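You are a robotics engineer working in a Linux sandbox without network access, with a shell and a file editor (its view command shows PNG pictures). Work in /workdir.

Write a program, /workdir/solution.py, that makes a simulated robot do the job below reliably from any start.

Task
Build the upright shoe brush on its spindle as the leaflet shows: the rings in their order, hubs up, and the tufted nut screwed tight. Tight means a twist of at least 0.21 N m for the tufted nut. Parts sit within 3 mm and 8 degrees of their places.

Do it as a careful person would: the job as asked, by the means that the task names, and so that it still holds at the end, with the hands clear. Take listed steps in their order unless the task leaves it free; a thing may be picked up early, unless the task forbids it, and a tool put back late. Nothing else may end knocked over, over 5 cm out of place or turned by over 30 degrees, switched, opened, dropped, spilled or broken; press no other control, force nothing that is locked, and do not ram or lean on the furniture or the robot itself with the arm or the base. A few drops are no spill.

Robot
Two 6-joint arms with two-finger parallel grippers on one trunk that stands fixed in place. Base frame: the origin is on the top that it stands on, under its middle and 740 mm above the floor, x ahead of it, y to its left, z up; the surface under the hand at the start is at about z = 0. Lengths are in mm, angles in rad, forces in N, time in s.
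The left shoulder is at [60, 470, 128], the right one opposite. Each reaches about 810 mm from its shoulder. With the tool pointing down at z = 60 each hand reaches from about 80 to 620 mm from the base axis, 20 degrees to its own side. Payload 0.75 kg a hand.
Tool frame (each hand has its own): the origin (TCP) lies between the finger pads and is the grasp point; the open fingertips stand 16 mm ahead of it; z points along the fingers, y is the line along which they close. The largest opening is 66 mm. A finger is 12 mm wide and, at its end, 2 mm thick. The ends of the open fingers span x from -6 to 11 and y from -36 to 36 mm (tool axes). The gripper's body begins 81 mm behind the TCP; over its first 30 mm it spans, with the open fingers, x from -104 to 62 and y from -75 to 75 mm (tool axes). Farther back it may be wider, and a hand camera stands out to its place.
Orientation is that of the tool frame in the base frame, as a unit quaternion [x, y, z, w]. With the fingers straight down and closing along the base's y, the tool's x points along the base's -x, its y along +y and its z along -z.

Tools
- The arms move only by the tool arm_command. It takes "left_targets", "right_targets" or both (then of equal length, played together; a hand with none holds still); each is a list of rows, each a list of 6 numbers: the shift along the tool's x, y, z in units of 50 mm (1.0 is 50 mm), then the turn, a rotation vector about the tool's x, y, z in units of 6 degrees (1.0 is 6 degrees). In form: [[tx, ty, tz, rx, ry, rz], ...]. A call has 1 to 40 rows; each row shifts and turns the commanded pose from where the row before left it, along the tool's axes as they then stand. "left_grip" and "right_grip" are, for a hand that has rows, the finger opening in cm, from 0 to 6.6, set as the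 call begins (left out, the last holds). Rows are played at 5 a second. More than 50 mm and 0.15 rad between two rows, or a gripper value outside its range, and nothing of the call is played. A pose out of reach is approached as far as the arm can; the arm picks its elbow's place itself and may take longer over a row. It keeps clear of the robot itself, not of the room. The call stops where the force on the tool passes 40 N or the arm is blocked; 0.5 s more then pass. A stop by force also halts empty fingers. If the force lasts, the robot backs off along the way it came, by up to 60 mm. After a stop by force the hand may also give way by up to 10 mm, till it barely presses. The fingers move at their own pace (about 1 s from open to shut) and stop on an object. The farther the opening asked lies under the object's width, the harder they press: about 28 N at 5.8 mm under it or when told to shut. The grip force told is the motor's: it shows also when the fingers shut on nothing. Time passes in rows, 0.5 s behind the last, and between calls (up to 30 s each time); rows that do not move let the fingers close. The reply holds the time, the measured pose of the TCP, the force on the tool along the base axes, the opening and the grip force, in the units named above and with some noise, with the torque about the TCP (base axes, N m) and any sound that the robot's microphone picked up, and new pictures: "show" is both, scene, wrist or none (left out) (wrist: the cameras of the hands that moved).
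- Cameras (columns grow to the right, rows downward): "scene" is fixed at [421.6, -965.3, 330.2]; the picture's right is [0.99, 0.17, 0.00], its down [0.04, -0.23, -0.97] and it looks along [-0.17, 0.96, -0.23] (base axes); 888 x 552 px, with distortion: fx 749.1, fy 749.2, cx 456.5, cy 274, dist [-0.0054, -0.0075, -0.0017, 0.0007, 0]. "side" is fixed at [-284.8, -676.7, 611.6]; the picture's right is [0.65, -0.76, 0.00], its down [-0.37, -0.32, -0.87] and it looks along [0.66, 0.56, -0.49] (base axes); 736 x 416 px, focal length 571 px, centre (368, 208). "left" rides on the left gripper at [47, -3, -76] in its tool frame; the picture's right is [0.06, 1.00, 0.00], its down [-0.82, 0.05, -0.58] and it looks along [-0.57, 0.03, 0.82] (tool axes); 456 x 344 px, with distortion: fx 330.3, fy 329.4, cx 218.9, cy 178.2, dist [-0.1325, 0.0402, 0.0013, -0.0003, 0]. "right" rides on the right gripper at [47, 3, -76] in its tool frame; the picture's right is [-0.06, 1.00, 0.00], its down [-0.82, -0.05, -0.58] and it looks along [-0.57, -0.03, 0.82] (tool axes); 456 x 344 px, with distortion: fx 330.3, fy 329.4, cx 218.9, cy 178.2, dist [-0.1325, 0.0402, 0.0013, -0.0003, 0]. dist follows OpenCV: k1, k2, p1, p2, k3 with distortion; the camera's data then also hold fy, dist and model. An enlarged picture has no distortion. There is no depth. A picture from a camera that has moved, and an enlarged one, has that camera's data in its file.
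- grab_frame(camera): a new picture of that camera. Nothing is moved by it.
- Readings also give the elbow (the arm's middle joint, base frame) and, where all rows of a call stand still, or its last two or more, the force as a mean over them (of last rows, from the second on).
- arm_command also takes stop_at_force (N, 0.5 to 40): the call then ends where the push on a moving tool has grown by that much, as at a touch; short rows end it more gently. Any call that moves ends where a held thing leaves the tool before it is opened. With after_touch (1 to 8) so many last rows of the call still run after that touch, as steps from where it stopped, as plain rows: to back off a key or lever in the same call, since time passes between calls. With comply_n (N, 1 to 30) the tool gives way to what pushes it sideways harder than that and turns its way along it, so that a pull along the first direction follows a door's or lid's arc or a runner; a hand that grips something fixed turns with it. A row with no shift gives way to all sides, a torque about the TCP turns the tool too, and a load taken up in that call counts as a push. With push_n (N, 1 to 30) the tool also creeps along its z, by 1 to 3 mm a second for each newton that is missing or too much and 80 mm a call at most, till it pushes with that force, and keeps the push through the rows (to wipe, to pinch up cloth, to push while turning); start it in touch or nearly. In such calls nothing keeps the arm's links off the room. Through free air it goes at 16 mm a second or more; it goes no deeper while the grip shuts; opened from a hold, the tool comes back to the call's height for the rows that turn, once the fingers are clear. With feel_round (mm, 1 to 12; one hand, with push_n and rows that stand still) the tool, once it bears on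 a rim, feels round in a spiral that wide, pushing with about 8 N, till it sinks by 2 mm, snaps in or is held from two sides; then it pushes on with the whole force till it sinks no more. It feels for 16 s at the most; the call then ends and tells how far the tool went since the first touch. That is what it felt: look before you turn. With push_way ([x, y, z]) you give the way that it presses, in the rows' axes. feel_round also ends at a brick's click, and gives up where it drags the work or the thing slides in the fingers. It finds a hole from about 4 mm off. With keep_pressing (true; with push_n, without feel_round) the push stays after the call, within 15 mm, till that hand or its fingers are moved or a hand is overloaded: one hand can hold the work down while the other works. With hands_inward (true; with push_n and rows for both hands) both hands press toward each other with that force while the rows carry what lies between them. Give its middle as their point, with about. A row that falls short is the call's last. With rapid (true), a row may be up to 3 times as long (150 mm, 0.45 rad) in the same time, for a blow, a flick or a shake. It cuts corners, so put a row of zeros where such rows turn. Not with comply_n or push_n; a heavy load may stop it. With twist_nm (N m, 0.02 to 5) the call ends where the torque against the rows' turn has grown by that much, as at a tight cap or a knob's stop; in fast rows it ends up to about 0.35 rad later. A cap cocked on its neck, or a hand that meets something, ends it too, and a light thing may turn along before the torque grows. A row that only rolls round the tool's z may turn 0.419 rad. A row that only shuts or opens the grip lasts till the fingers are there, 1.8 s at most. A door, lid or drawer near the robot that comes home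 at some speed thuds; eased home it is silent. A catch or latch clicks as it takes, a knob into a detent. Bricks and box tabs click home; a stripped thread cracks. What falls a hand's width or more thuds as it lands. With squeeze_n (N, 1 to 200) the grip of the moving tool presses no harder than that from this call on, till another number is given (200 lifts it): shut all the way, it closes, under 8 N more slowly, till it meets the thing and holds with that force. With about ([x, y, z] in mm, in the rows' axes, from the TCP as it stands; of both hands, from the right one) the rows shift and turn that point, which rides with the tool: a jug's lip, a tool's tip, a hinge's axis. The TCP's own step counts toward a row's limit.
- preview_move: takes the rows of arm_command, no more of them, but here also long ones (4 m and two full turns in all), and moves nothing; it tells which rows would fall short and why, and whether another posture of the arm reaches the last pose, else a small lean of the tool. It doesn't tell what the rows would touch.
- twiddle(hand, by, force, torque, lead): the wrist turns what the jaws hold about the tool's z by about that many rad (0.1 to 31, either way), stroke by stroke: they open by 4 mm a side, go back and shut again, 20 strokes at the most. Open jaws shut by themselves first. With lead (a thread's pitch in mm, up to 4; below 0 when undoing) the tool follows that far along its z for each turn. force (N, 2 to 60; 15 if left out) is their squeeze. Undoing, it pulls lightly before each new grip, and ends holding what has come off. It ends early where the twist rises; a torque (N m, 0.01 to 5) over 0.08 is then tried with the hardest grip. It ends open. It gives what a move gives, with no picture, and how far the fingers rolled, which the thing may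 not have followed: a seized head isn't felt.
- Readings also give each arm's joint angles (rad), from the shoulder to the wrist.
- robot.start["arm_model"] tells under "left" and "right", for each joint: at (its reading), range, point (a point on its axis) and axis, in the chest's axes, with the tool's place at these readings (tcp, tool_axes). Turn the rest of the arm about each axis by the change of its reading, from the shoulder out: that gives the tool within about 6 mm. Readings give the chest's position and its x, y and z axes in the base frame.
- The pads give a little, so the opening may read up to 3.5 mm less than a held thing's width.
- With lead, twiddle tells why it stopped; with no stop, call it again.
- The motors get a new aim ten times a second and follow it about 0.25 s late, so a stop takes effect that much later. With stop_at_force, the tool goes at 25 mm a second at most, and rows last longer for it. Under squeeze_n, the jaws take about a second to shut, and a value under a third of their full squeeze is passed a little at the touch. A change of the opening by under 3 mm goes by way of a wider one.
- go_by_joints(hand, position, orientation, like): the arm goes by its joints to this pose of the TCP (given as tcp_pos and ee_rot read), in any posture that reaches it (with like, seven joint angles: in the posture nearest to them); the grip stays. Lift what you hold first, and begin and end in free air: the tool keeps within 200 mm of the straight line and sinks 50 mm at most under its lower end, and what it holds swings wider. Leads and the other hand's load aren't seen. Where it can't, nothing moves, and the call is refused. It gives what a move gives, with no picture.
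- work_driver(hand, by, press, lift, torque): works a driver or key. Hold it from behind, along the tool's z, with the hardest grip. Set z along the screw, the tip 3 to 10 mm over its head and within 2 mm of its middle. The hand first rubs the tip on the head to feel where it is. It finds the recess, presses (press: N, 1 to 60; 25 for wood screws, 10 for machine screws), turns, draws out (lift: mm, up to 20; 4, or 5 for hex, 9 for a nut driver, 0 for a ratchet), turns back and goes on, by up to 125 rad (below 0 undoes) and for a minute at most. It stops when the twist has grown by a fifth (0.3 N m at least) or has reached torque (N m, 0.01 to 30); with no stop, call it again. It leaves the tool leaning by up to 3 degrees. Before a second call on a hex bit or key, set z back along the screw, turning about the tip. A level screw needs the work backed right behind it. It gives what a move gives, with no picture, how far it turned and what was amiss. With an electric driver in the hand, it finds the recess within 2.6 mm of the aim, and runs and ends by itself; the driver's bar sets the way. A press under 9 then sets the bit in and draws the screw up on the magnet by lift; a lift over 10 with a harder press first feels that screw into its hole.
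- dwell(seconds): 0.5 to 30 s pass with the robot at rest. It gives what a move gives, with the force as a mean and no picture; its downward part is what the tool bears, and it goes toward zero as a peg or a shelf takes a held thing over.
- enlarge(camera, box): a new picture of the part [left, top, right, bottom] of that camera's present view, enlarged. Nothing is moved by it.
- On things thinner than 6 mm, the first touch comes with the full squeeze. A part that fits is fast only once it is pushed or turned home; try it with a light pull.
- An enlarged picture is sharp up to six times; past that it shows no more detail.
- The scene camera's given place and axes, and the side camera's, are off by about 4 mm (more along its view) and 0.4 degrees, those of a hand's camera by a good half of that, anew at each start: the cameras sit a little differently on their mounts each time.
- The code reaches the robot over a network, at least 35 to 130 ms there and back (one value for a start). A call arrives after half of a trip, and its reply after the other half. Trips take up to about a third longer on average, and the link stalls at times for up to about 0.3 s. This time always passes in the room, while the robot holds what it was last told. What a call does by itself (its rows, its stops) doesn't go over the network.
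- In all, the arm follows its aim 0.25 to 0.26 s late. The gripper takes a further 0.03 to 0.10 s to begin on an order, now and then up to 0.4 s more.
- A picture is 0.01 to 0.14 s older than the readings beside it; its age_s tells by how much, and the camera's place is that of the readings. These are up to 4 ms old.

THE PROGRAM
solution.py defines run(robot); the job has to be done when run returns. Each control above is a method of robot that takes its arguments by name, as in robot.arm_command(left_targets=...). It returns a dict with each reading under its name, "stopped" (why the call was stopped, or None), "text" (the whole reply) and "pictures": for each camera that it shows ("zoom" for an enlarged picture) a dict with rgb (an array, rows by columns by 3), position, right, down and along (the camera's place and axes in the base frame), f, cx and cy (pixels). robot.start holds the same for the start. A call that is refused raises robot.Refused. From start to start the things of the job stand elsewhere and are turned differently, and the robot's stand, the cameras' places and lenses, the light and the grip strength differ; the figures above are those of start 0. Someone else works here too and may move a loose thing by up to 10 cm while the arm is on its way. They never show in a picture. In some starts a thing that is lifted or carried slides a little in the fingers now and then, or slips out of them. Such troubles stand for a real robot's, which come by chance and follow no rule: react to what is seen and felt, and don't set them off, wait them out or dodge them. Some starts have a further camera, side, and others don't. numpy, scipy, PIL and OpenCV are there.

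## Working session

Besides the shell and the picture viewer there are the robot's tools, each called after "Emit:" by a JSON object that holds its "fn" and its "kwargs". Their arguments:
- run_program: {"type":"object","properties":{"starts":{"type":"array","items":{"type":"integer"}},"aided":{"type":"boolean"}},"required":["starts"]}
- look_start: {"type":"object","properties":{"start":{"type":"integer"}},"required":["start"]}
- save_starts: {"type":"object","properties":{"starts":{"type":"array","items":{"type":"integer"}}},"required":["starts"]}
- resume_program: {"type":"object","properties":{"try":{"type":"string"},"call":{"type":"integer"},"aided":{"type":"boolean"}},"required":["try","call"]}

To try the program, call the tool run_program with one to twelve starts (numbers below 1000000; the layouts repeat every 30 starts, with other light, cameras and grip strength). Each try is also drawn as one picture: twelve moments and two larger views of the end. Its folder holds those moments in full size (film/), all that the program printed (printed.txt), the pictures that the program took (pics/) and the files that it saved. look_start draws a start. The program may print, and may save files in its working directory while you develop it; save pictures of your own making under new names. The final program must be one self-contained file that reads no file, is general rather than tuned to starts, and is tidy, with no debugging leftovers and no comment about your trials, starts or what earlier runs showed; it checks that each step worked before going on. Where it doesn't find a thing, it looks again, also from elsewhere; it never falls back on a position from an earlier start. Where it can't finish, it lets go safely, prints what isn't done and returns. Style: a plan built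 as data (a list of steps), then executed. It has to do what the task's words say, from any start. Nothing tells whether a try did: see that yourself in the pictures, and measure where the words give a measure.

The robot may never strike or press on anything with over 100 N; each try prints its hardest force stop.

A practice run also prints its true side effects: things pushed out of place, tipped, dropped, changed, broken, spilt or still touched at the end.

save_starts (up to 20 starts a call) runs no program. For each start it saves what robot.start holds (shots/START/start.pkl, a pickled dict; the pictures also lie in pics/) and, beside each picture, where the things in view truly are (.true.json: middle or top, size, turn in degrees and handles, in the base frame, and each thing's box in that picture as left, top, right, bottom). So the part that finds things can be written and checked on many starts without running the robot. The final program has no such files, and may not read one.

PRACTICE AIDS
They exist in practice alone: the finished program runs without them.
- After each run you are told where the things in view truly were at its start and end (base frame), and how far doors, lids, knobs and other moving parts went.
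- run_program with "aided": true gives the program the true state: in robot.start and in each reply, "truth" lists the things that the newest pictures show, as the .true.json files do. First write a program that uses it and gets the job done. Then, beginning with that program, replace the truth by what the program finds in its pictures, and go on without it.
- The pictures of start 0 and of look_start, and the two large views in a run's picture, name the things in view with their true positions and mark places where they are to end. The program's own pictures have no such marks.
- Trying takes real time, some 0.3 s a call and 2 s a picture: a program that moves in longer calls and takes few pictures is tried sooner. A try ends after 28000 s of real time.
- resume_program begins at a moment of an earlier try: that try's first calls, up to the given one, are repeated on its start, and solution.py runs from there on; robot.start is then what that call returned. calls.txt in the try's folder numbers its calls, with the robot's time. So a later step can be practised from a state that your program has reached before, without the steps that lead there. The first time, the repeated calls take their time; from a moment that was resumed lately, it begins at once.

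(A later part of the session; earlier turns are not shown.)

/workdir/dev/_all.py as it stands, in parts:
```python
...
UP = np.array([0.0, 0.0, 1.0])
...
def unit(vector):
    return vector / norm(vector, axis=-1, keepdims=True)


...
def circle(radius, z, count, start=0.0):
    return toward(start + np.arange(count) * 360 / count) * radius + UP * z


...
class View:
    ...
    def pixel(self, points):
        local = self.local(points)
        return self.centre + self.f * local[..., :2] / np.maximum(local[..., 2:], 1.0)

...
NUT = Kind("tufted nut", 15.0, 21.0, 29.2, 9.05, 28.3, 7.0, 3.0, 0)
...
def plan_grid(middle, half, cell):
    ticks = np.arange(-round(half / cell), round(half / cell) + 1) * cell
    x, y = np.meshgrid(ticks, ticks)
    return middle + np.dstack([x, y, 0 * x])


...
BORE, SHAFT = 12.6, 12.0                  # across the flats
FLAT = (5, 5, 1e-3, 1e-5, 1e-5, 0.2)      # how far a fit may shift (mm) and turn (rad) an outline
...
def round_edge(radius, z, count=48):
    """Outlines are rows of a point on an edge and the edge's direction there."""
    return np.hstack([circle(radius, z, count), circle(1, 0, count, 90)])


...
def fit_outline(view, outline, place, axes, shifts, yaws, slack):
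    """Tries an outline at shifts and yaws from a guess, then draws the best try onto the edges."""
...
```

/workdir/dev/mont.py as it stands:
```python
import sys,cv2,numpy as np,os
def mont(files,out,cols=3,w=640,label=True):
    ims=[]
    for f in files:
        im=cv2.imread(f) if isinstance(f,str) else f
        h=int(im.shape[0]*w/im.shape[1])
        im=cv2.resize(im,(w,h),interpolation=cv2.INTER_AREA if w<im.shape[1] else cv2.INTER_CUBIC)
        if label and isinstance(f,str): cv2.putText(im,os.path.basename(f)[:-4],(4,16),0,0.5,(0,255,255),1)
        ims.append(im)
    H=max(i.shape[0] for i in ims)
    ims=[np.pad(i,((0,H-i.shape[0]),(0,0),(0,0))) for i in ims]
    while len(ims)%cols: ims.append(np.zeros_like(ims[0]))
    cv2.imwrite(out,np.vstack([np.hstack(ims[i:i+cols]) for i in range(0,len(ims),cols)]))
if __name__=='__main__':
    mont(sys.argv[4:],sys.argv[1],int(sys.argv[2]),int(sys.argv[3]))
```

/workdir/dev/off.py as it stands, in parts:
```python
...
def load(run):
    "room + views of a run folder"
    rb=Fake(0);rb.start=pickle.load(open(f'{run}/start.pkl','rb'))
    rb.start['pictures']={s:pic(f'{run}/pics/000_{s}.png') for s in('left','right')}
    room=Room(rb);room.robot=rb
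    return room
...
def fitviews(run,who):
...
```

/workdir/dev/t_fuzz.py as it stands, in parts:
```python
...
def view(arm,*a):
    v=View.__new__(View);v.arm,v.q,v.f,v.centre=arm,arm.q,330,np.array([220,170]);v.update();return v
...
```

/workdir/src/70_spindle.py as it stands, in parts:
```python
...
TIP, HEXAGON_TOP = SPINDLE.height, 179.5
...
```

View /workdir/view/a.png

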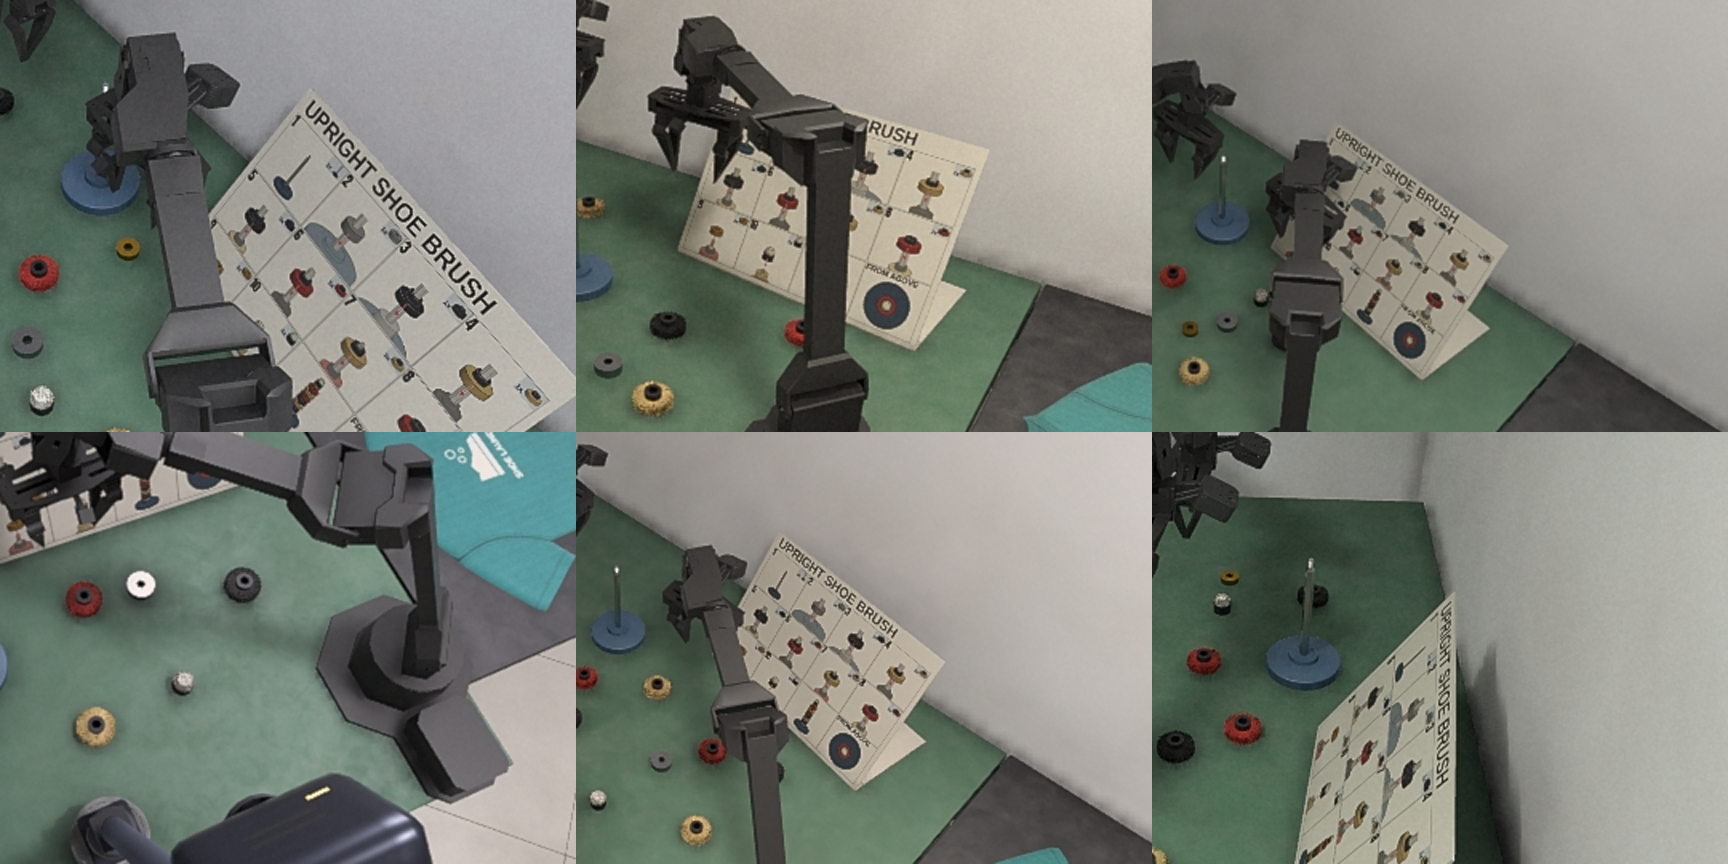

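Emit:
{"fn": "run_program", "kwargs": {"starts": [114,116,93,102,105,112], "aided": true}}

```text
start 114: the program ran to its end; ended at 856 s after 665 calls; force stops 0; side effects: none; picture: runs/034_start114/film.png
truly, at the start (base frame, mm): brush spindle middle [436.0, 41.0, 100.0], turned 54.0 degrees; drive collar middle [253.0, -151.0, 7.0], turned -63.0 degrees; stiff brush ring middle [304.0, -256.0, 12.0], turned 161.0 degrees; fibre brush ring middle [314.0, 256.0, 12.0], turned -106.0 degrees; stiff brush ring middle [277.0, 160.0, 12.0], turned -148.0 degrees; soft brush ring middle [259.0, 7.0, 12.0], turned -59.0 degrees; fibre brush ring middle [128.0, -187.0, 12.0], turned -69.0 degrees; soft brush ring middle [138.0, 8.0, 12.0], turned 168.0 degrees; clamp washer middle [192.0, -112.0, 6.0], turned -90.0 degrees; tufted nut middle [340.0, -159.0, 16.0], turned 97.0 degrees; leaflet middle [530.0, -296.0, 133.0], turned -97.0 degrees
truly, at the end (base frame, mm): brush spindle middle [394.0, 93.0, 100.0], turned 54.0 degrees; drive collar middle [393.0, 93.0, 33.0], turned 54.0 degrees; stiff brush ring middle [394.0, 93.0, 51.0], turned 173.0 degrees; fibre brush ring middle [394.0, 93.0, 74.0], turned -5.0 degrees; stiff brush ring middle [393.0, 93.0, 97.0], turned -6.0 degrees; soft brush ring middle [394.0, 93.0, 166.0], turned -66.0 degrees; fibre brush ring middle [394.0, 93.0, 143.0], turned -68.0 degrees; soft brush ring middle [394.0, 93.0, 120.0], turned -67.0 degrees; clamp washer middle [393.0, 93.0, 183.0], turned -66.0 degrees; tufted nut middle [153.0, 395.0, 15.0], turned 92.0 degrees; leaflet middle [530.0, -296.0, 133.0], turned -97.0 degrees
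put on the stiff ring: the stiff ring is not where it was seen
start the tufted nut: the tufted nut caught on the spindle's tip
screw the tufted nut tight: the tufted nut does not show on the spindle
screw the tufted nut tight: the fallen tufted nut lies where no hand can take it
screw the tufted nut tight: the fallen tufted nut lies where no hand can take it
screw the tufted nut tight: the fallen tufted nut lies where no hand can take it
screw the tufted nut tight: the fallen tufted nut lies where no hand can take it
screw the tufted nut tight: the fallen tufted nut lies where no hand can take it
not done: screw the tufted nut tight

start 116: the program ran to its end; ended at 818 s after 627 calls; force stops 0; side effects: none; picture: runs/034_start116/film.png
truly, at the start (base frame, mm): brush spindle middle [297.0, 85.0, 100.0], turned -87.0 degrees; drive collar middle [315.0, -194.0, 7.0], turned 87.0 degrees; stiff brush ring middle [257.0, -331.0, 12.0], turned -112.0 degrees; fibre brush ring middle [417.0, 167.0, 12.0], turned 136.0 degrees; stiff brush ring middle [258.0, 316.0, 12.0], turned -122.0 degrees; soft brush ring middle [328.0, -109.0, 12.0], turned 164.0 degrees; fibre brush ring middle [146.0, -46.0, 12.0], turned -24.0 degrees; soft brush ring middle [267.0, 408.0, 12.0], turned -59.0 degrees; clamp washer middle [472.0, 81.0, 6.0], turned -36.0 degrees; tufted nut middle [154.0, -183.0, 16.0], turned 141.0 degrees; leaflet middle [517.0, -211.0, 133.0], turned -93.0 degrees
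truly, at the end (base frame, mm): brush spindle middle [297.0, 86.0, 100.0], turned -87.0 degrees; drive collar middle [297.0, 86.0, 33.0], turned -27.0 degrees; stiff brush ring middle [297.0, 85.0, 97.0], turned -87.0 degrees; fibre brush ring middle [297.0, 86.0, 143.0], turned 152.0 degrees; stiff brush ring middle [297.0, 86.0, 51.0], turned -27.0 degrees; soft brush ring middle [297.0, 85.0, 166.0], turned -150.0 degrees; fibre brush ring middle [298.0, 85.0, 74.0], turned 33.0 degrees; soft brush ring middle [297.0, 86.0, 120.0], turned 152.0 degrees; clamp washer middle [297.0, 85.0, 183.0], turned -87.0 degrees; tufted nut middle [297.0, 86.0, 204.0], turned -56.0 degrees; leaflet middle [517.0, -211.0, 133.0], turned -93.0 degrees
put on the drive collar: the drive collar caught on the spindle's tip
start the tufted nut: the tufted nut does not take the thread
screw the tufted nut tight: the tufted nut does not show on the spindle
screw the tufted nut tight: injected
screw the tufted nut tight: injected
the tufted nut took a twist of 0.36 N m after 6.1 turns

start 93: the program ran to its end; ended at 764 s after 590 calls; force stops 0; side effects: none; picture: runs/034_start93/film.png
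truly, at the start (base frame, mm): brush spindle middle [233.0, -27.0, 100.0], turned -85.0 degrees; drive collar middle [215.0, -207.0, 7.0], turned -3.0 degrees; stiff brush ring middle [140.0, -160.0, 12.0], turned -90.0 degrees; fibre brush ring middle [230.0, 152.0, 12.0], turned 178.0 degrees; stiff brush ring middle [329.0, 253.0, 12.0], turned -100.0 degrees; soft brush ring middle [24.0, -187.0, 12.0], turned 69.0 degrees; fibre brush ring middle [77.0, 74.0, 12.0], turned -99.0 degrees; soft brush ring middle [98.0, -70.0, 12.0], turned -88.0 degrees; clamp washer middle [380.0, 145.0, 6.0], turned 90.0 degrees; tufted nut middle [22.0, 212.0, 16.0], turned 102.0 degrees; leaflet middle [437.0, -258.0, 133.0], turned -98.0 degrees
truly, at the end (base frame, mm): brush spindle middle [237.0, -36.0, 100.0], turned -95.0 degrees; drive collar middle [237.0, -36.0, 33.0], turned 145.0 degrees; stiff brush ring middle [237.0, -36.0, 97.0], turned -155.0 degrees; fibre brush ring middle [237.0, -36.0, 74.0], turned -95.0 degrees; stiff brush ring middle [237.0, -36.0, 51.0], turned -95.0 degrees; soft brush ring middle [237.0, -36.0, 166.0], turned -36.0 degrees; fibre brush ring middle [237.0, -36.0, 143.0], turned -37.0 degrees; soft brush ring middle [237.0, -36.0, 120.0], turned -97.0 degrees; clamp washer middle [237.0, -36.0, 183.0], turned -96.0 degrees; tufted nut middle [237.0, -36.0, 204.0], turned -119.0 degrees; leaflet middle [437.0, -258.0, 133.0], turned -98.0 degrees
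put on the stiff ring: the stiff ring is not where it was seen
start the tufted nut: the tufted nut does not take the thread
screw the tufted nut tight: the tufted nut does not show on the spindle
screw the tufted nut tight: injected
screw the tufted nut tight: injected
the tufted nut took a twist of 0.38 N m after 6.1 turns

start 102: the program ran to its end; ended at 843 s after 669 calls; force stops 0; side effects: none; picture: runs/034_start102/film.png
truly, at the start (base frame, mm): brush spindle middle [377.0, -73.0, 100.0], turned 163.0 degrees; drive collar middle [336.0, -314.0, 7.0], turned -40.0 degrees; stiff brush ring middle [366.0, -227.0, 12.0], turned -152.0 degrees; fibre brush ring middle [317.0, 239.0, 12.0], turned 148.0 degrees; stiff brush ring middle [461.0, 172.0, 12.0], turned -47.0 degrees; soft brush ring middle [261.0, -263.0, 12.0], turned -6.0 degrees; fibre brush ring middle [199.0, -87.0, 12.0], turned -54.0 degrees; soft brush ring middle [166.0, 47.0, 12.0], turned 115.0 degrees; clamp washer middle [448.0, 85.0, 6.0], turned -29.0 degrees; tufted nut middle [264.0, 39.0, 16.0], turned -73.0 degrees; leaflet middle [598.0, -248.0, 133.0], turned -100.0 degrees
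truly, at the end (base frame, mm): brush spindle middle [376.0, -84.0, 100.0], turned 150.0 degrees; drive collar middle [375.0, -84.0, 33.0], turned -150.0 degrees; stiff brush ring middle [375.0, -84.0, 51.0], turned -29.0 degrees; fibre brush ring middle [375.0, -84.0, 143.0], turned 151.0 degrees; stiff brush ring middle [376.0, -84.0, 97.0], turned 30.0 degrees; soft brush ring middle [375.0, -84.0, 120.0], turned -150.0 degrees; fibre brush ring middle [376.0, -84.0, 74.0], turned 30.0 degrees; soft brush ring middle [375.0, -84.0, 166.0], turned 28.0 degrees; clamp washer middle [375.0, -84.0, 183.0], turned 30.0 degrees; tufted nut middle [376.0, -84.0, 204.0], turned -137.0 degrees; leaflet middle [598.0, -248.0, 133.0], turned -100.0 degrees
start the tufted nut: the tufted nut does not take the thread
screw the tufted nut tight: the tufted nut does not show on the spindle
screw the tufted nut tight: injected
screw the tufted nut tight: injected
the tufted nut took a twist of 0.34 N m after 6.1 turns

start 105: the program ran to its end; ended at 838 s after 624 calls; force stops 0; side effects: none; picture: runs/034_start105/film.png
truly, at the start (base frame, mm): brush spindle middle [354.0, 65.0, 100.0], turned -90.0 degrees; drive collar middle [347.0, -137.0, 7.0], turned 155.0 degrees; stiff brush ring middle [276.0, -241.0, 12.0], turned -75.0 degrees; fibre brush ring middle [231.0, 150.0, 12.0], turned -76.0 degrees; stiff brush ring middle [379.0, 295.0, 12.0], turned -115.0 degrees; soft brush ring middle [250.0, 14.0, 12.0], turned 176.0 degrees; fibre brush ring middle [131.0, -42.0, 12.0], turned -147.0 degrees; soft brush ring middle [281.0, 391.0, 12.0], turned -125.0 degrees; clamp washer middle [455.0, 187.0, 6.0], turned -151.0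 degrees; tufted nut middle [545.0, 106.0, 16.0], turned -107.0 degrees; leaflet middle [556.0, -187.0, 133.0], turned -99.0 degrees
truly, at the end (base frame, mm): brush spindle middle [344.0, 65.0, 100.0], turned -100.0 degrees; drive collar middle [344.0, 66.0, 33.0], turned -160.0 degrees; stiff brush ring middle [344.0, 65.0, 51.0], turned -100.0 degrees; fibre brush ring middle [344.0, 65.0, 74.0], turned -158.0 degrees; stiff brush ring middle [344.0, 65.0, 97.0], turned -40.0 degrees; soft brush ring middle [344.0, 65.0, 166.0], turned 137.0 degrees; fibre brush ring middle [344.0, 65.0, 143.0], turned -101.0 degrees; soft brush ring middle [345.0, 65.0, 120.0], turned -40.0 degrees; clamp washer middle [344.0, 65.0, 183.0], turned -161.0 degrees; tufted nut middle [344.0, 65.0, 204.0], turned 153.0 degrees; leaflet middle [556.0, -187.0, 133.0], turned -99.0 degrees
start the tufted nut: the tufted nut does not take the thread
screw the tufted nut tight: the tufted nut does not show on the spindle
screw the tufted nut tight: injected
screw the tufted nut tight: injected
the tufted nut took a twist of 0.35 N m after 6.1 turns

start 112: the program ran to its end; ended at 778 s after 605 calls; force stops 0; side effects: none; picture: runs/034_start112/film.png
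truly, at the start (base frame, mm): brush spindle middle [427.0, 136.0, 100.0], turned 88.0 degrees; drive collar middle [290.0, 142.0, 7.0], turned -63.0 degrees; stiff brush ring middle [313.0, -77.0, 12.0], turned -33.0 degrees; fibre brush ring middle [400.0, 381.0, 12.0], turned -148.0 degrees; stiff brush ring middle [373.0, 269.0, 12.0], turned 166.0 degrees; soft brush ring middle [319.0, -173.0, 12.0], turned -159.0 degrees; fibre brush ring middle [329.0, 16.0, 12.0], turned -12.0 degrees; soft brush ring middle [131.0, 30.0, 12.0], turned -122.0 degrees; clamp washer middle [286.0, 393.0, 6.0], turned 137.0 degrees; tufted nut middle [79.0, 182.0, 16.0], turned -75.0 degrees; leaflet middle [548.0, -198.0, 133.0], turned -100.0 degrees
truly, at the end (base frame, mm): brush spindle middle [418.0, 136.0, 100.0], turned 78.0 degrees; drive collar middle [418.0, 136.0, 33.0], turned -161.0 degrees; stiff brush ring middle [419.0, 136.0, 97.0], turned 18.0 degrees; fibre brush ring middle [418.0, 136.0, 143.0], turned -42.0 degrees; stiff brush ring middle [419.0, 136.0, 51.0], turned -102.0 degrees; soft brush ring middle [418.0, 136.0, 120.0], turned -102.0 degrees; fibre brush ring middle [419.0, 136.0, 74.0], turned 18.0 degrees; soft brush ring middle [418.0, 136.0, 166.0], turned 18.0 degrees; clamp washer middle [418.0, 136.0, 183.0], turned -42.0 degrees; tufted nut middle [418.0, 136.0, 204.0], turned -50.0 degrees; leaflet middle [548.0, -198.0, 133.0], turned -100.0 degrees
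start the tufted nut: the tufted nut does not take the thread
screw the tufted nut tight: the tufted nut does not show on the spindle
screw the tufted nut tight: the tufted nut is not where it was seen
screw the tufted nut tight: injected
screw the tufted nut tight: injected
the tufted nut took a twist of 0.36 N m after 6.1 turns
```

```bash
cd /workdir; for r in runs/034_start*; do echo -n "$r "; awk '/>view_from_above/{na=substr($4,1,1)} />let_down/{a=substr($4,1,1); f=1} /fit find_tip/&&f{ s=$0; sub(/.* d \[/,"",s); sub(/\].*/,"",s); split(s,v," "); printf "%s%.1f(%s) ", (a==na?"":"FAR"), sqrt(v[1]^2+v[2]^2), $7; f=0}' $r/trace.txt; echo; sed -n '/===== start the tufted/,$p' $r/trace.txt | grep -h " pull \|fit find_tip\|fit release_nut\|fit view_spindle\|fit view_from_above\|UPSET [di]" | awk '{ if ($3=="pull") printf "PULL %s; ", $4; else if ($3=="UPSET") printf "%s! ",$4; else printf "%s %s; ", substr($4,1,7),$7}'; echo; done; r=runs/034_start114; grep -n "shadow\|SETBACK\|truth.*9:" $r/trace.txt | tail -22 | cut -c1-150; n=$(grep find_tip runs/034_start116/trace.txt | head -1 | awk '{print $5}'); python dev/mont.py view/a.png 2 800 $(ls $r/f*shadow* | tail -1) runs/034_start116/${n}_* $(ls $r/pics/*png | sort -t/ -k4 -n | tail -2); ls $r/film
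```

```text
runs/034_start102 2.1(0.91) 2.2(0.94) 1.2(0.92) 1.1(0.96) 1.4(0.96) 1.6(0.95) 0.5(0.95) 1.6(0.65) 
find_ti 0.63; PULL 9.28; find_ti 0.70; PULL 10.48; find_ti 0.65; PULL 10.69; view_sp 0.55; view_sp 0.77; view_fr 0.73; dropped! release 0.11; view_sp 0.54; view_sp 0.81; view_sp 0.29; view_sp 0.74; view_fr 0.74; find_ti 0.64; PULL 0.43; release 0.54; interrupt! view_sp 0.52; view_sp 0.50; release 0.62; release 0.63; release 0.61; release 0.60; interrupt! view_sp 0.48; view_sp 0.39; release 0.61; release 0.58; release 0.59; release 0.60; 
runs/034_start105 0.3(0.82) 0.5(0.92) 0.2(0.91) 0.2(0.95) 0.3(0.91) 0.2(0.94) 0.2(0.95) 0.3(0.68) 
find_ti 0.50; PULL 7.51; find_ti 0.57; PULL 10.31; find_ti 0.51; PULL 10.12; view_sp 0.47; view_sp 0.84; view_fr 0.81; dropped! release 0.12; view_sp 0.41; view_sp 0.90; view_sp 0.46; view_sp 0.82; view_fr 0.82; find_ti 0.50; PULL 0.33; release 0.67; interrupt! view_sp 0.42; view_sp 0.50; release 0.65; release 0.64; release 0.67; release 0.70; interrupt! view_sp 0.46; view_sp 0.27; release 0.67; release 0.67; release 0.69; release 0.65; 
runs/034_start112 0.0(0.83) 0.4(0.95) 0.2(0.95) 0.2(0.95) 0.1(0.95) 0.2(0.95) 0.2(0.93) 0.4(0.63) 
find_ti 0.47; PULL 6.10; find_ti 0.41; PULL 8.60; find_ti 0.47; PULL 9.01; view_sp 0.42; view_sp 0.93; view_fr 0.79; dropped! release 0.17; view_sp 0.45; view_sp 0.95; view_sp 0.42; view_sp 0.95; view_fr 0.81; view_sp 0.45; view_sp 0.93; view_sp 0.45; view_sp 0.95; view_fr 0.80; find_ti 0.43; PULL 0.01; release 0.66; interrupt! view_sp 0.46; view_sp 0.44; release 0.63; release 0.61; release 0.64; release 0.67; interrupt! view_sp 0.48; view_sp 0.43; release 0.70; release 0.68; release 0.70; release 0.64; 
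runs/034_start114 FAR2.5(0.49) 1.0(0.95) 0.2(0.96) 0.2(0.97) 0.1(0.96) 0.6(0.96) 0.5(0.95) 0.5(0.69) 
find_ti 0.64; PULL 12.49; find_ti 0.65; PULL 9.57; find_ti 0.63; view_sp 0.55; view_sp 0.91; view_fr 0.86; dropped! release 0.14; view_sp 0.42; view_sp 0.93; view_sp 0.46; view_sp 0.96; view_fr 0.86; view_sp 0.57; view_sp 0.94; view_sp 0.53; view_sp 0.96; view_fr 0.85; view_sp 0.44; view_sp 0.95; view_sp 0.51; view_sp 0.96; view_fr 0.83; view_sp 0.47; view_sp 0.96; view_sp 0.49; view_sp 0.95; view_fr 0.82; view_sp 0.45; view_sp 0.93; view_sp 0.32; view_sp 0.96; view_fr 0.83; 
runs/034_start116 FAR6.3(0.42) 0.2(0.99) 0.2(0.96) 0.3(0.95) 0.2(0.95) 0.8(0.96) 0.2(0.93) 0.2(0.96) 0.5(0.56) 
find_ti 0.46; PULL 5.69; find_ti 0.40; PULL 6.61; find_ti 0.43; PULL 6.19; view_sp 0.35; view_sp 0.95; view_fr 0.90; dropped! release 0.16; view_sp 0.48; view_sp 0.93; view_sp 0.45; view_sp 0.83; view_fr 0.90; find_ti 0.43; PULL 0.47; release 0.63; interrupt! view_sp 0.43; view_sp 0.47; release 0.65; release 0.64; release 0.63; release 0.61; interrupt! view_sp 0.51; view_sp 0.45; release 0.60; release 0.66; release 0.60; release 0.64; 
runs/034_start93 0.5(0.88) 0.6(0.91) FAR2.3(0.91) 0.2(0.92) 0.3(0.91) FAR0.7(0.85) 0.1(0.93) FAR0.9(0.36) 
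find_ti 0.48; PULL 10.00; find_ti 0.45; PULL 7.31; find_ti 0.46; PULL 11.18; view_sp 0.50; view_sp 0.64; view_fr 0.64; dropped! release 0.18; view_sp 0.52; view_sp 0.64; view_sp 0.48; view_sp 0.65; view_fr 0.67; find_ti 0.45; PULL 0.46; release 0.55; interrupt! view_sp 0.51; view_sp 0.44; release 0.52; release 0.51; release 0.54; release 0.54; interrupt! view_sp 0.47; view_sp 0.35; release 0.62; release 0.55; release 0.55; release 0.56; 
603: 586.3 #438         truth 9:((324,241,16),75,0)
617: 601.9 #450       truth 9:((322,241,16),75,0)
619: 603.6 #451       truth 9:((323,239,63),75,0)
622: 608.1 #453     truth 9:((359,156,248),103,0)
623: 610.9 #455     truth 9:((383,112,224),102,1)
626: 612.1 #456     truth 9:((139,387,20),84,58)
631: 613.5 #457       truth 9:((153,395,15),92,90)
635: 614.3 #459   !SETBACK the tufted nut does not show on the spindle
649: 636.4 #474     shadow tufted nut [147.2 398.8  14.8] [ 0.77 -0.64  0.01] 0.69 f086
690: 665.4 #498     shadow tufted nut [147.4 398.5  14.7] [ 0.78 -0.62  0.01] 0.75 f087
732: 696.0 #523     shadow tufted nut [146.6 395.1  15.6] [ 0.99 -0.02 -0.11] 0.79 f088
734: 696.0 #523     !SETBACK the fallen tufted nut lies where no hand can take it
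746: 720.3 #535     shadow tufted nut [147.1 395.1  15.7] [ 0.99 -0.07 -0.12] 0.82 f092
748: 720.3 #535     !SETBACK the fallen tufted nut lies where no hand can take it
760: 744.7 #547     shadow tufted nut [147.1 395.3  15.3] [ 1.   -0.05 -0.08] 0.81 f096
762: 744.7 #547     !SETBACK the fallen tufted nut lies where no hand can take it
774: 768.9 #559     shadow tufted nut [147.3 398.2  14.6] [ 0.81 -0.59 -0.  ] 0.73 f100
815: 798.3 #583     shadow tufted nut [147.6 395.1  15.3] [ 1.   -0.03 -0.07] 0.84 f101
817: 798.3 #583     !SETBACK the fallen tufted nut lies where no hand can take it
829: 822.6 #595     shadow tufted nut [147.7 398.5  14.6] [ 0.78 -0.63  0.  ] 0.78 f105
870: 851.5 #619     shadow tufted nut [147.5 398.1  14.6] [ 0.83 -0.56  0.  ] 0.75 f106
872: 851.5 #619     !SETBACK the fallen tufted nut lies where no hand can take it
00_0s.png
01_40s.png
02_65s.png
03_105s.png
04_146s.png
05_198s.png
06_285s.png
07_357s.png
08_491s.png
09_681s.png
10_756s.png
11_856s.png
```

View /workdir/view/a.png

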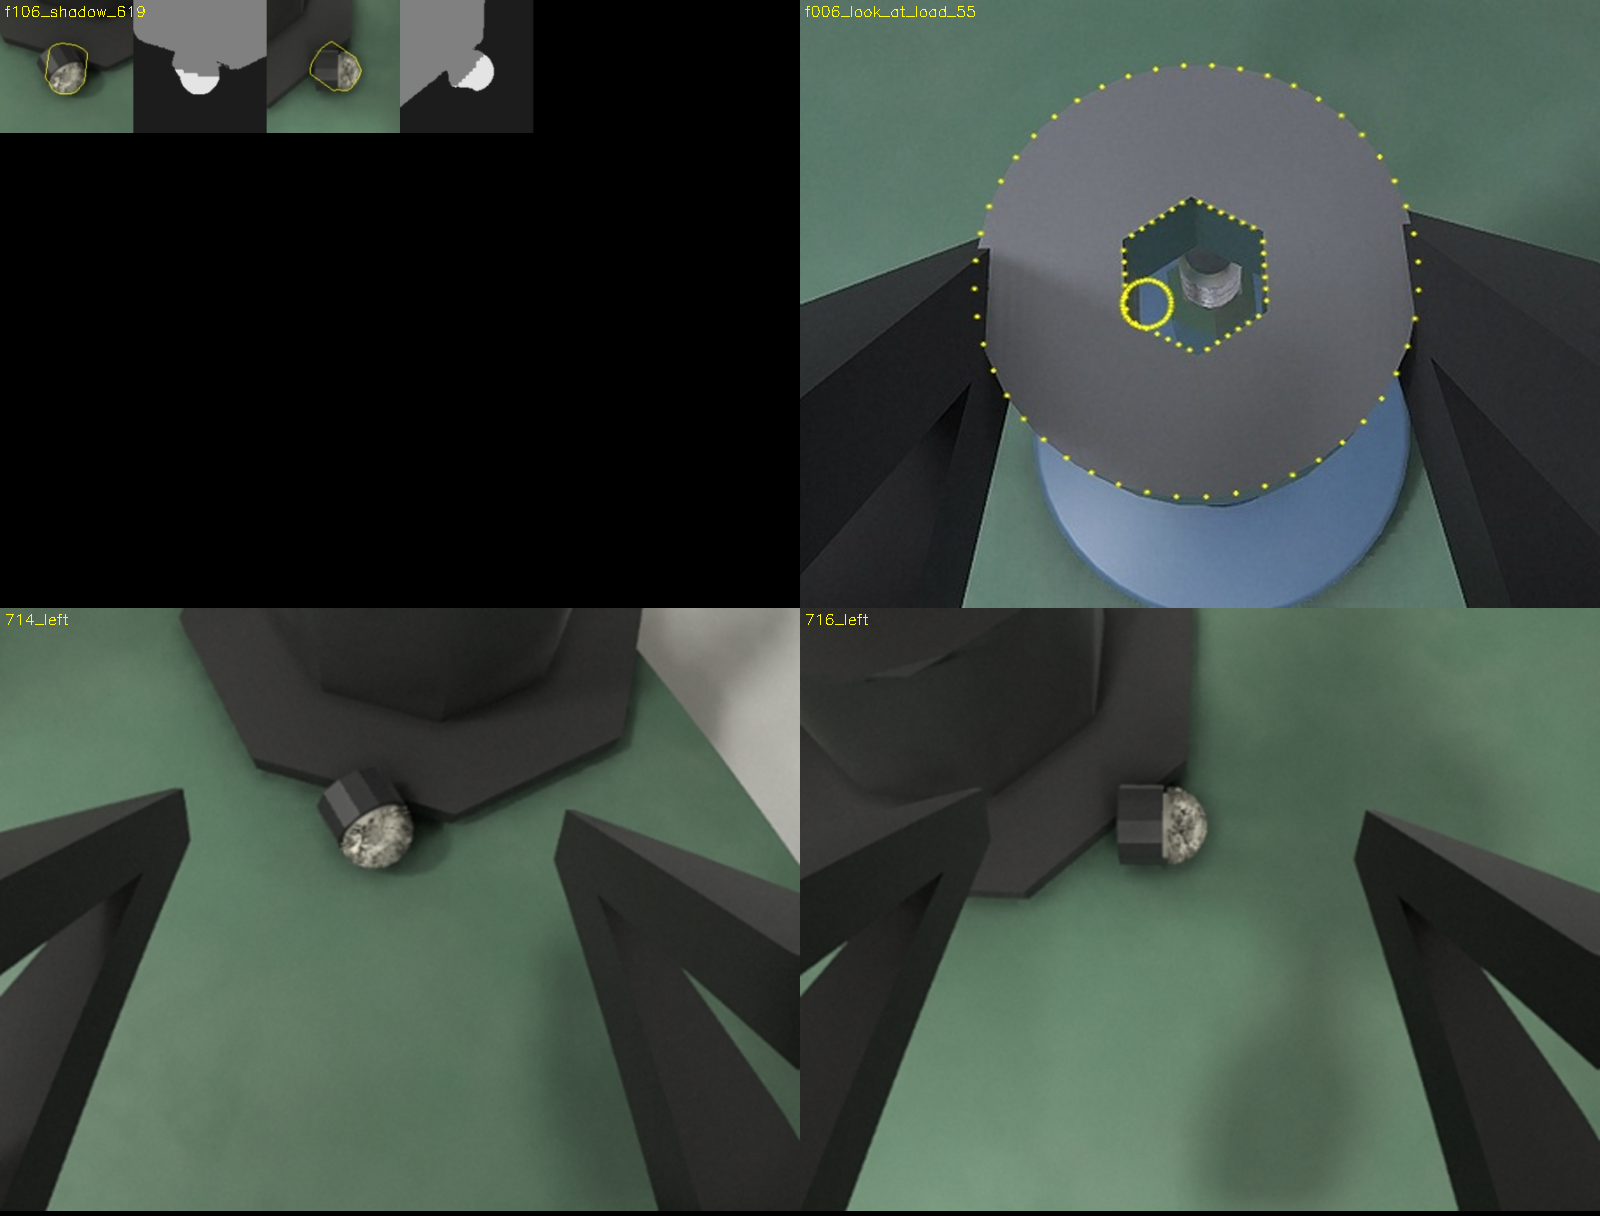

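```bash
cd /workdir && ls dev; r=runs/034_start116; ls $r/pics | grep png | head -30 | tr '\n' ' '; sed -n 50,62p $r/calls.txt | cut -c1-150; grep -l fits.pkl dev/*.py; cat $r/pics/$(ls $r/pics | grep zoom.json | head -1)
```

```text
_all.py
_t.py
base.py
build.sh
dropsum.py
ed.py
fit1.py
fit2.py
fuzz.sh
lint.py
mont.py
moves.py
nutsum.py
off.py
plan_survey.py
spots.npy
t_cal.py
t_cal2.py
t_fuzz.py
t_fz1.py
t_geo.py
t_geo2.py
t_log.py
t_low.py
t_mos.py
t_nut.py
t_nut2.py
t_plan.py
t_sh.py
t_sh2.py
t_spot.py
t_stray.py
trace.py
x_close.py
x_drop.py
x_inject.py
x_inject2.py
x_inject3.py
x_noise.py
x_nut.py
x_survey.py
000_left.png 000_right.png 000_scene.png 000_side.png 010_left.png 012_left.png 015_left.png 017_left.png 019_left.png 022_left.png 024_right.png 026_right.png 029_right.png 031_right.png 033_right.png 036_right.png 040_zoom.png 043_zoom.png 047_zoom.png 049_zoom.png 061_zoom.png 067_zoom.png 084_zoom.png 092_zoom.png 095_zoom.png 097_zoom.png 100_zoom.png 111_zoom.png 117_zoom.png 122_zoom.png 50 68.7 s enlarge
51 77.2 s arm_command
52 78.2 s arm_command
53 79.1 s go_by_joints
54 79.9 s go_by_joints
55 80.0 s enlarge
56 81.0 s go_by_joints
57 81.8 s go_by_joints
58 82.6 s go_by_joints
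59 83.4 s go_by_joints
60 84.2 s go_by_joints
61 85.0 s go_by_joints
62 85.8 s go_by_joints
dev/off.py
dev/trace.py
{"position": [266.6, 186.1, 369.9], "right": [-0.9545, -0.2982, -0.0027], "down": [-0.2896, 0.9294, -0.2289], "along": [0.0707, -0.2176, -0.9735], "f": 626.7, "cx": 239.7, "cy": 242.8, "age_s": 0.024}
```

```bash
cd /workdir && sed -n '30,$p' dev/off.py
```

```text
from scipy.optimize import least_squares
def truecal(room,S_,C):
    "calibrate with known xy for each sighting"
    for arm in room.arms:
        own=[i for i,s in enumerate(S_) if s.arm is arm];ss=[S_[i] for i in own];w=1/np.hypot([s.doubt for s in ss],.3);h=1/np.array([s.height_doubt for s in ss])
        def f(e):
            arm.errors=e*USUAL_ERRORS;L=locate(ss,[arm]);return np.r_[((L[:,:2]-C[own])*w[:,None]).ravel(),L[:,2]*h,e*.7]
        f(least_squares(f,arm.errors/USUAL_ERRORS,loss='soft_l1').x)
def draw(view,outline,place,axes,img=None,k=1,col=(0,255,255)):
    if img is None: img=cv2.resize(view.rgb[:,:,::-1],None,fx=k,fy=k,interpolation=cv2.INTER_CUBIC)
    for p in (edge_pixels(view,outline,place,axes)[0]+.5)*k-.5: cv2.circle(img,(int(round(p[0]*16)),int(round(p[1]*16))),12,col,-1,cv2.LINE_AA,4)
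    return img
def zooms(run,room):
    LOG,PICS=pickle.load(open(run+'/log.pkl','rb'));out=[]
    for f,(side,name,place,z) in zip(sorted(glob.glob(run+'/pics/*zoom.png'),key=lambda f:int(os.path.basename(f).split('_')[0])),PICS):
        v=View(room.arms[side=='right'],pic(f));v.file,v.name,v.guess,v.z=f,name,place,z;out.append(v)
    return out
def cal(run):
    room=load(run)
    if not os.path.exists(run+'/err.pkl'):
        S_=[s for v in wides(run,room)[:12] for s in spot_things(v)]
        calibrate(room.arms,[[s for s in S_ if s.kind is k] for k in set(K)],[60,50,40,30,20,12,8,4,2,1,0]);pickle.dump([a.errors for a in room.arms],open(run+'/err.pkl','wb'))
    for a,e in zip(room.arms,pickle.load(open(run+'/err.pkl','rb'))):a.errors,a.eye=e
    return room
def fitviews(run,who):
    "records of fits.pkl with their views"
    room=load(run)
    files=dict(zip([int(l.split()[0]) for l in open(run+'/calls.txt') if 'enlarge' in l],sorted(glob.glob(run+'/pics/*zoom.png'),key=lambda f:int(os.path.basename(f).split('_')[0]))))
    for r in pickle.load(open(run+'/fits.pkl','rb')):
        if r['who'] in who:
            arm=room.arms[r['side']=='right'];arm.errors,arm.eye=r['errors'],r['eye']
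            yield r,View(arm,pic(files[r['call']]))
```

```bash
cd /workdir/dev && cat > t_tip.py <<'E'
from off import *
from collections import defaultdict
KN={k.name:k for k in K}
def blank(view,kind,foot,axes,w=7):
    for z in (0,kind.height):
        corners=view.pixel(foot+circle(BORE/np.sqrt(3),z,6,30)@axes.T)
        cv2.polylines(view.grain,[np.int32(corners+.5)],True,(0,0),w)
R=defaultdict(list)
for run in sorted(glob.glob('/workdir/runs/03[34]_*')):
    fits=pickle.load(open(run+'/fits.pkl','rb'));tips={r['call']:r for r in fits if r['who']=='find_tip'}
    for r,v in fitviews(run,['look_at_load']):
        kind=KN[r['kind']]
        if kind is NUT: continue
        foot,axes,_=r['fit'];t=tips.get(r['call']);o=round_edge(3,TIP,36)
        if t: place=t['place'];cat='first' if foot[2]>200 else 'second'
        else: place=foot+unit(foot-v.position)*20-UP*TIP;cat='none'
        a=fit_outline(v,o,place,np.eye(3),plan_grid(0,6,.15),[0],FLAT);blank(v,kind,foot,axes,int(sys.argv[1]))
        b=fit_outline(v,o,place,np.eye(3),plan_grid(0,6,.15),[0],FLAT)
        R[cat,kind.name if kind.radius<27 else 'ring'].append((a.support,b.support))
        if t and norm(a.place-b.place)>.25: print(run[-12:],r['call'],cat,kind.name,'%.2f %.2f'%(a.support,b.support),a.place-place,b.place-place)
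for k in sorted(R):
    x=np.array(R[k]);print(k,len(x),'old',np.percentile(x[:,0],[0,10,50,90,100]),'new',np.percentile(x[:,1],[0,10,50,90,100]))
E
python t_tip.py 5
```

```text
033_start114 71 first drive collar 0.50 0.34 [-4.62 -3.1  -0.  ] [-1.35  2.02  0.  ]
034_start114 70 first drive collar 0.49 0.39 [1.06 2.27 0.  ] [1.   2.02 0.  ]
034_start116 55 first drive collar 0.42 0.34 [-4.76 -4.13 -0.  ] [1.34 1.78 0.  ]
('first', 'clamp washer') 18 old [0.36 0.5  0.63 0.72 0.78] new [0.36 0.5  0.63 0.72 0.78]
('first', 'drive collar') 20 old [0.42 0.49 0.85 0.97 0.99] new [0.34 0.39 0.83 0.97 0.99]
('first', 'ring') 107 old [0.82 0.91 0.94 0.96 0.97] new [0.82 0.9  0.94 0.96 0.97]
('none', 'clamp washer') 28 old [0.11 0.24 0.29 0.32 0.34] new [0.   0.01 0.03 0.11 0.17]
('none', 'drive collar') 25 old [0.19 0.27 0.33 0.4  0.43] new [0.03 0.06 0.08 0.11 0.14]
('none', 'ring') 134 old [0.21 0.27 0.31 0.35 0.39] new [0.01 0.06 0.11 0.16 0.24]
('second', 'clamp washer') 18 old [0.64 0.71 0.92 0.95 0.97] new [0.64 0.71 0.92 0.95 0.97]
('second', 'drive collar') 18 old [0.73 0.84 0.9  0.92 0.92] new [0.52 0.58 0.67 0.69 0.82]
('second', 'ring') 107 old [0.68 0.89 0.97 0.99 0.99] new [0.61 0.83 0.96 0.99 0.99]
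```

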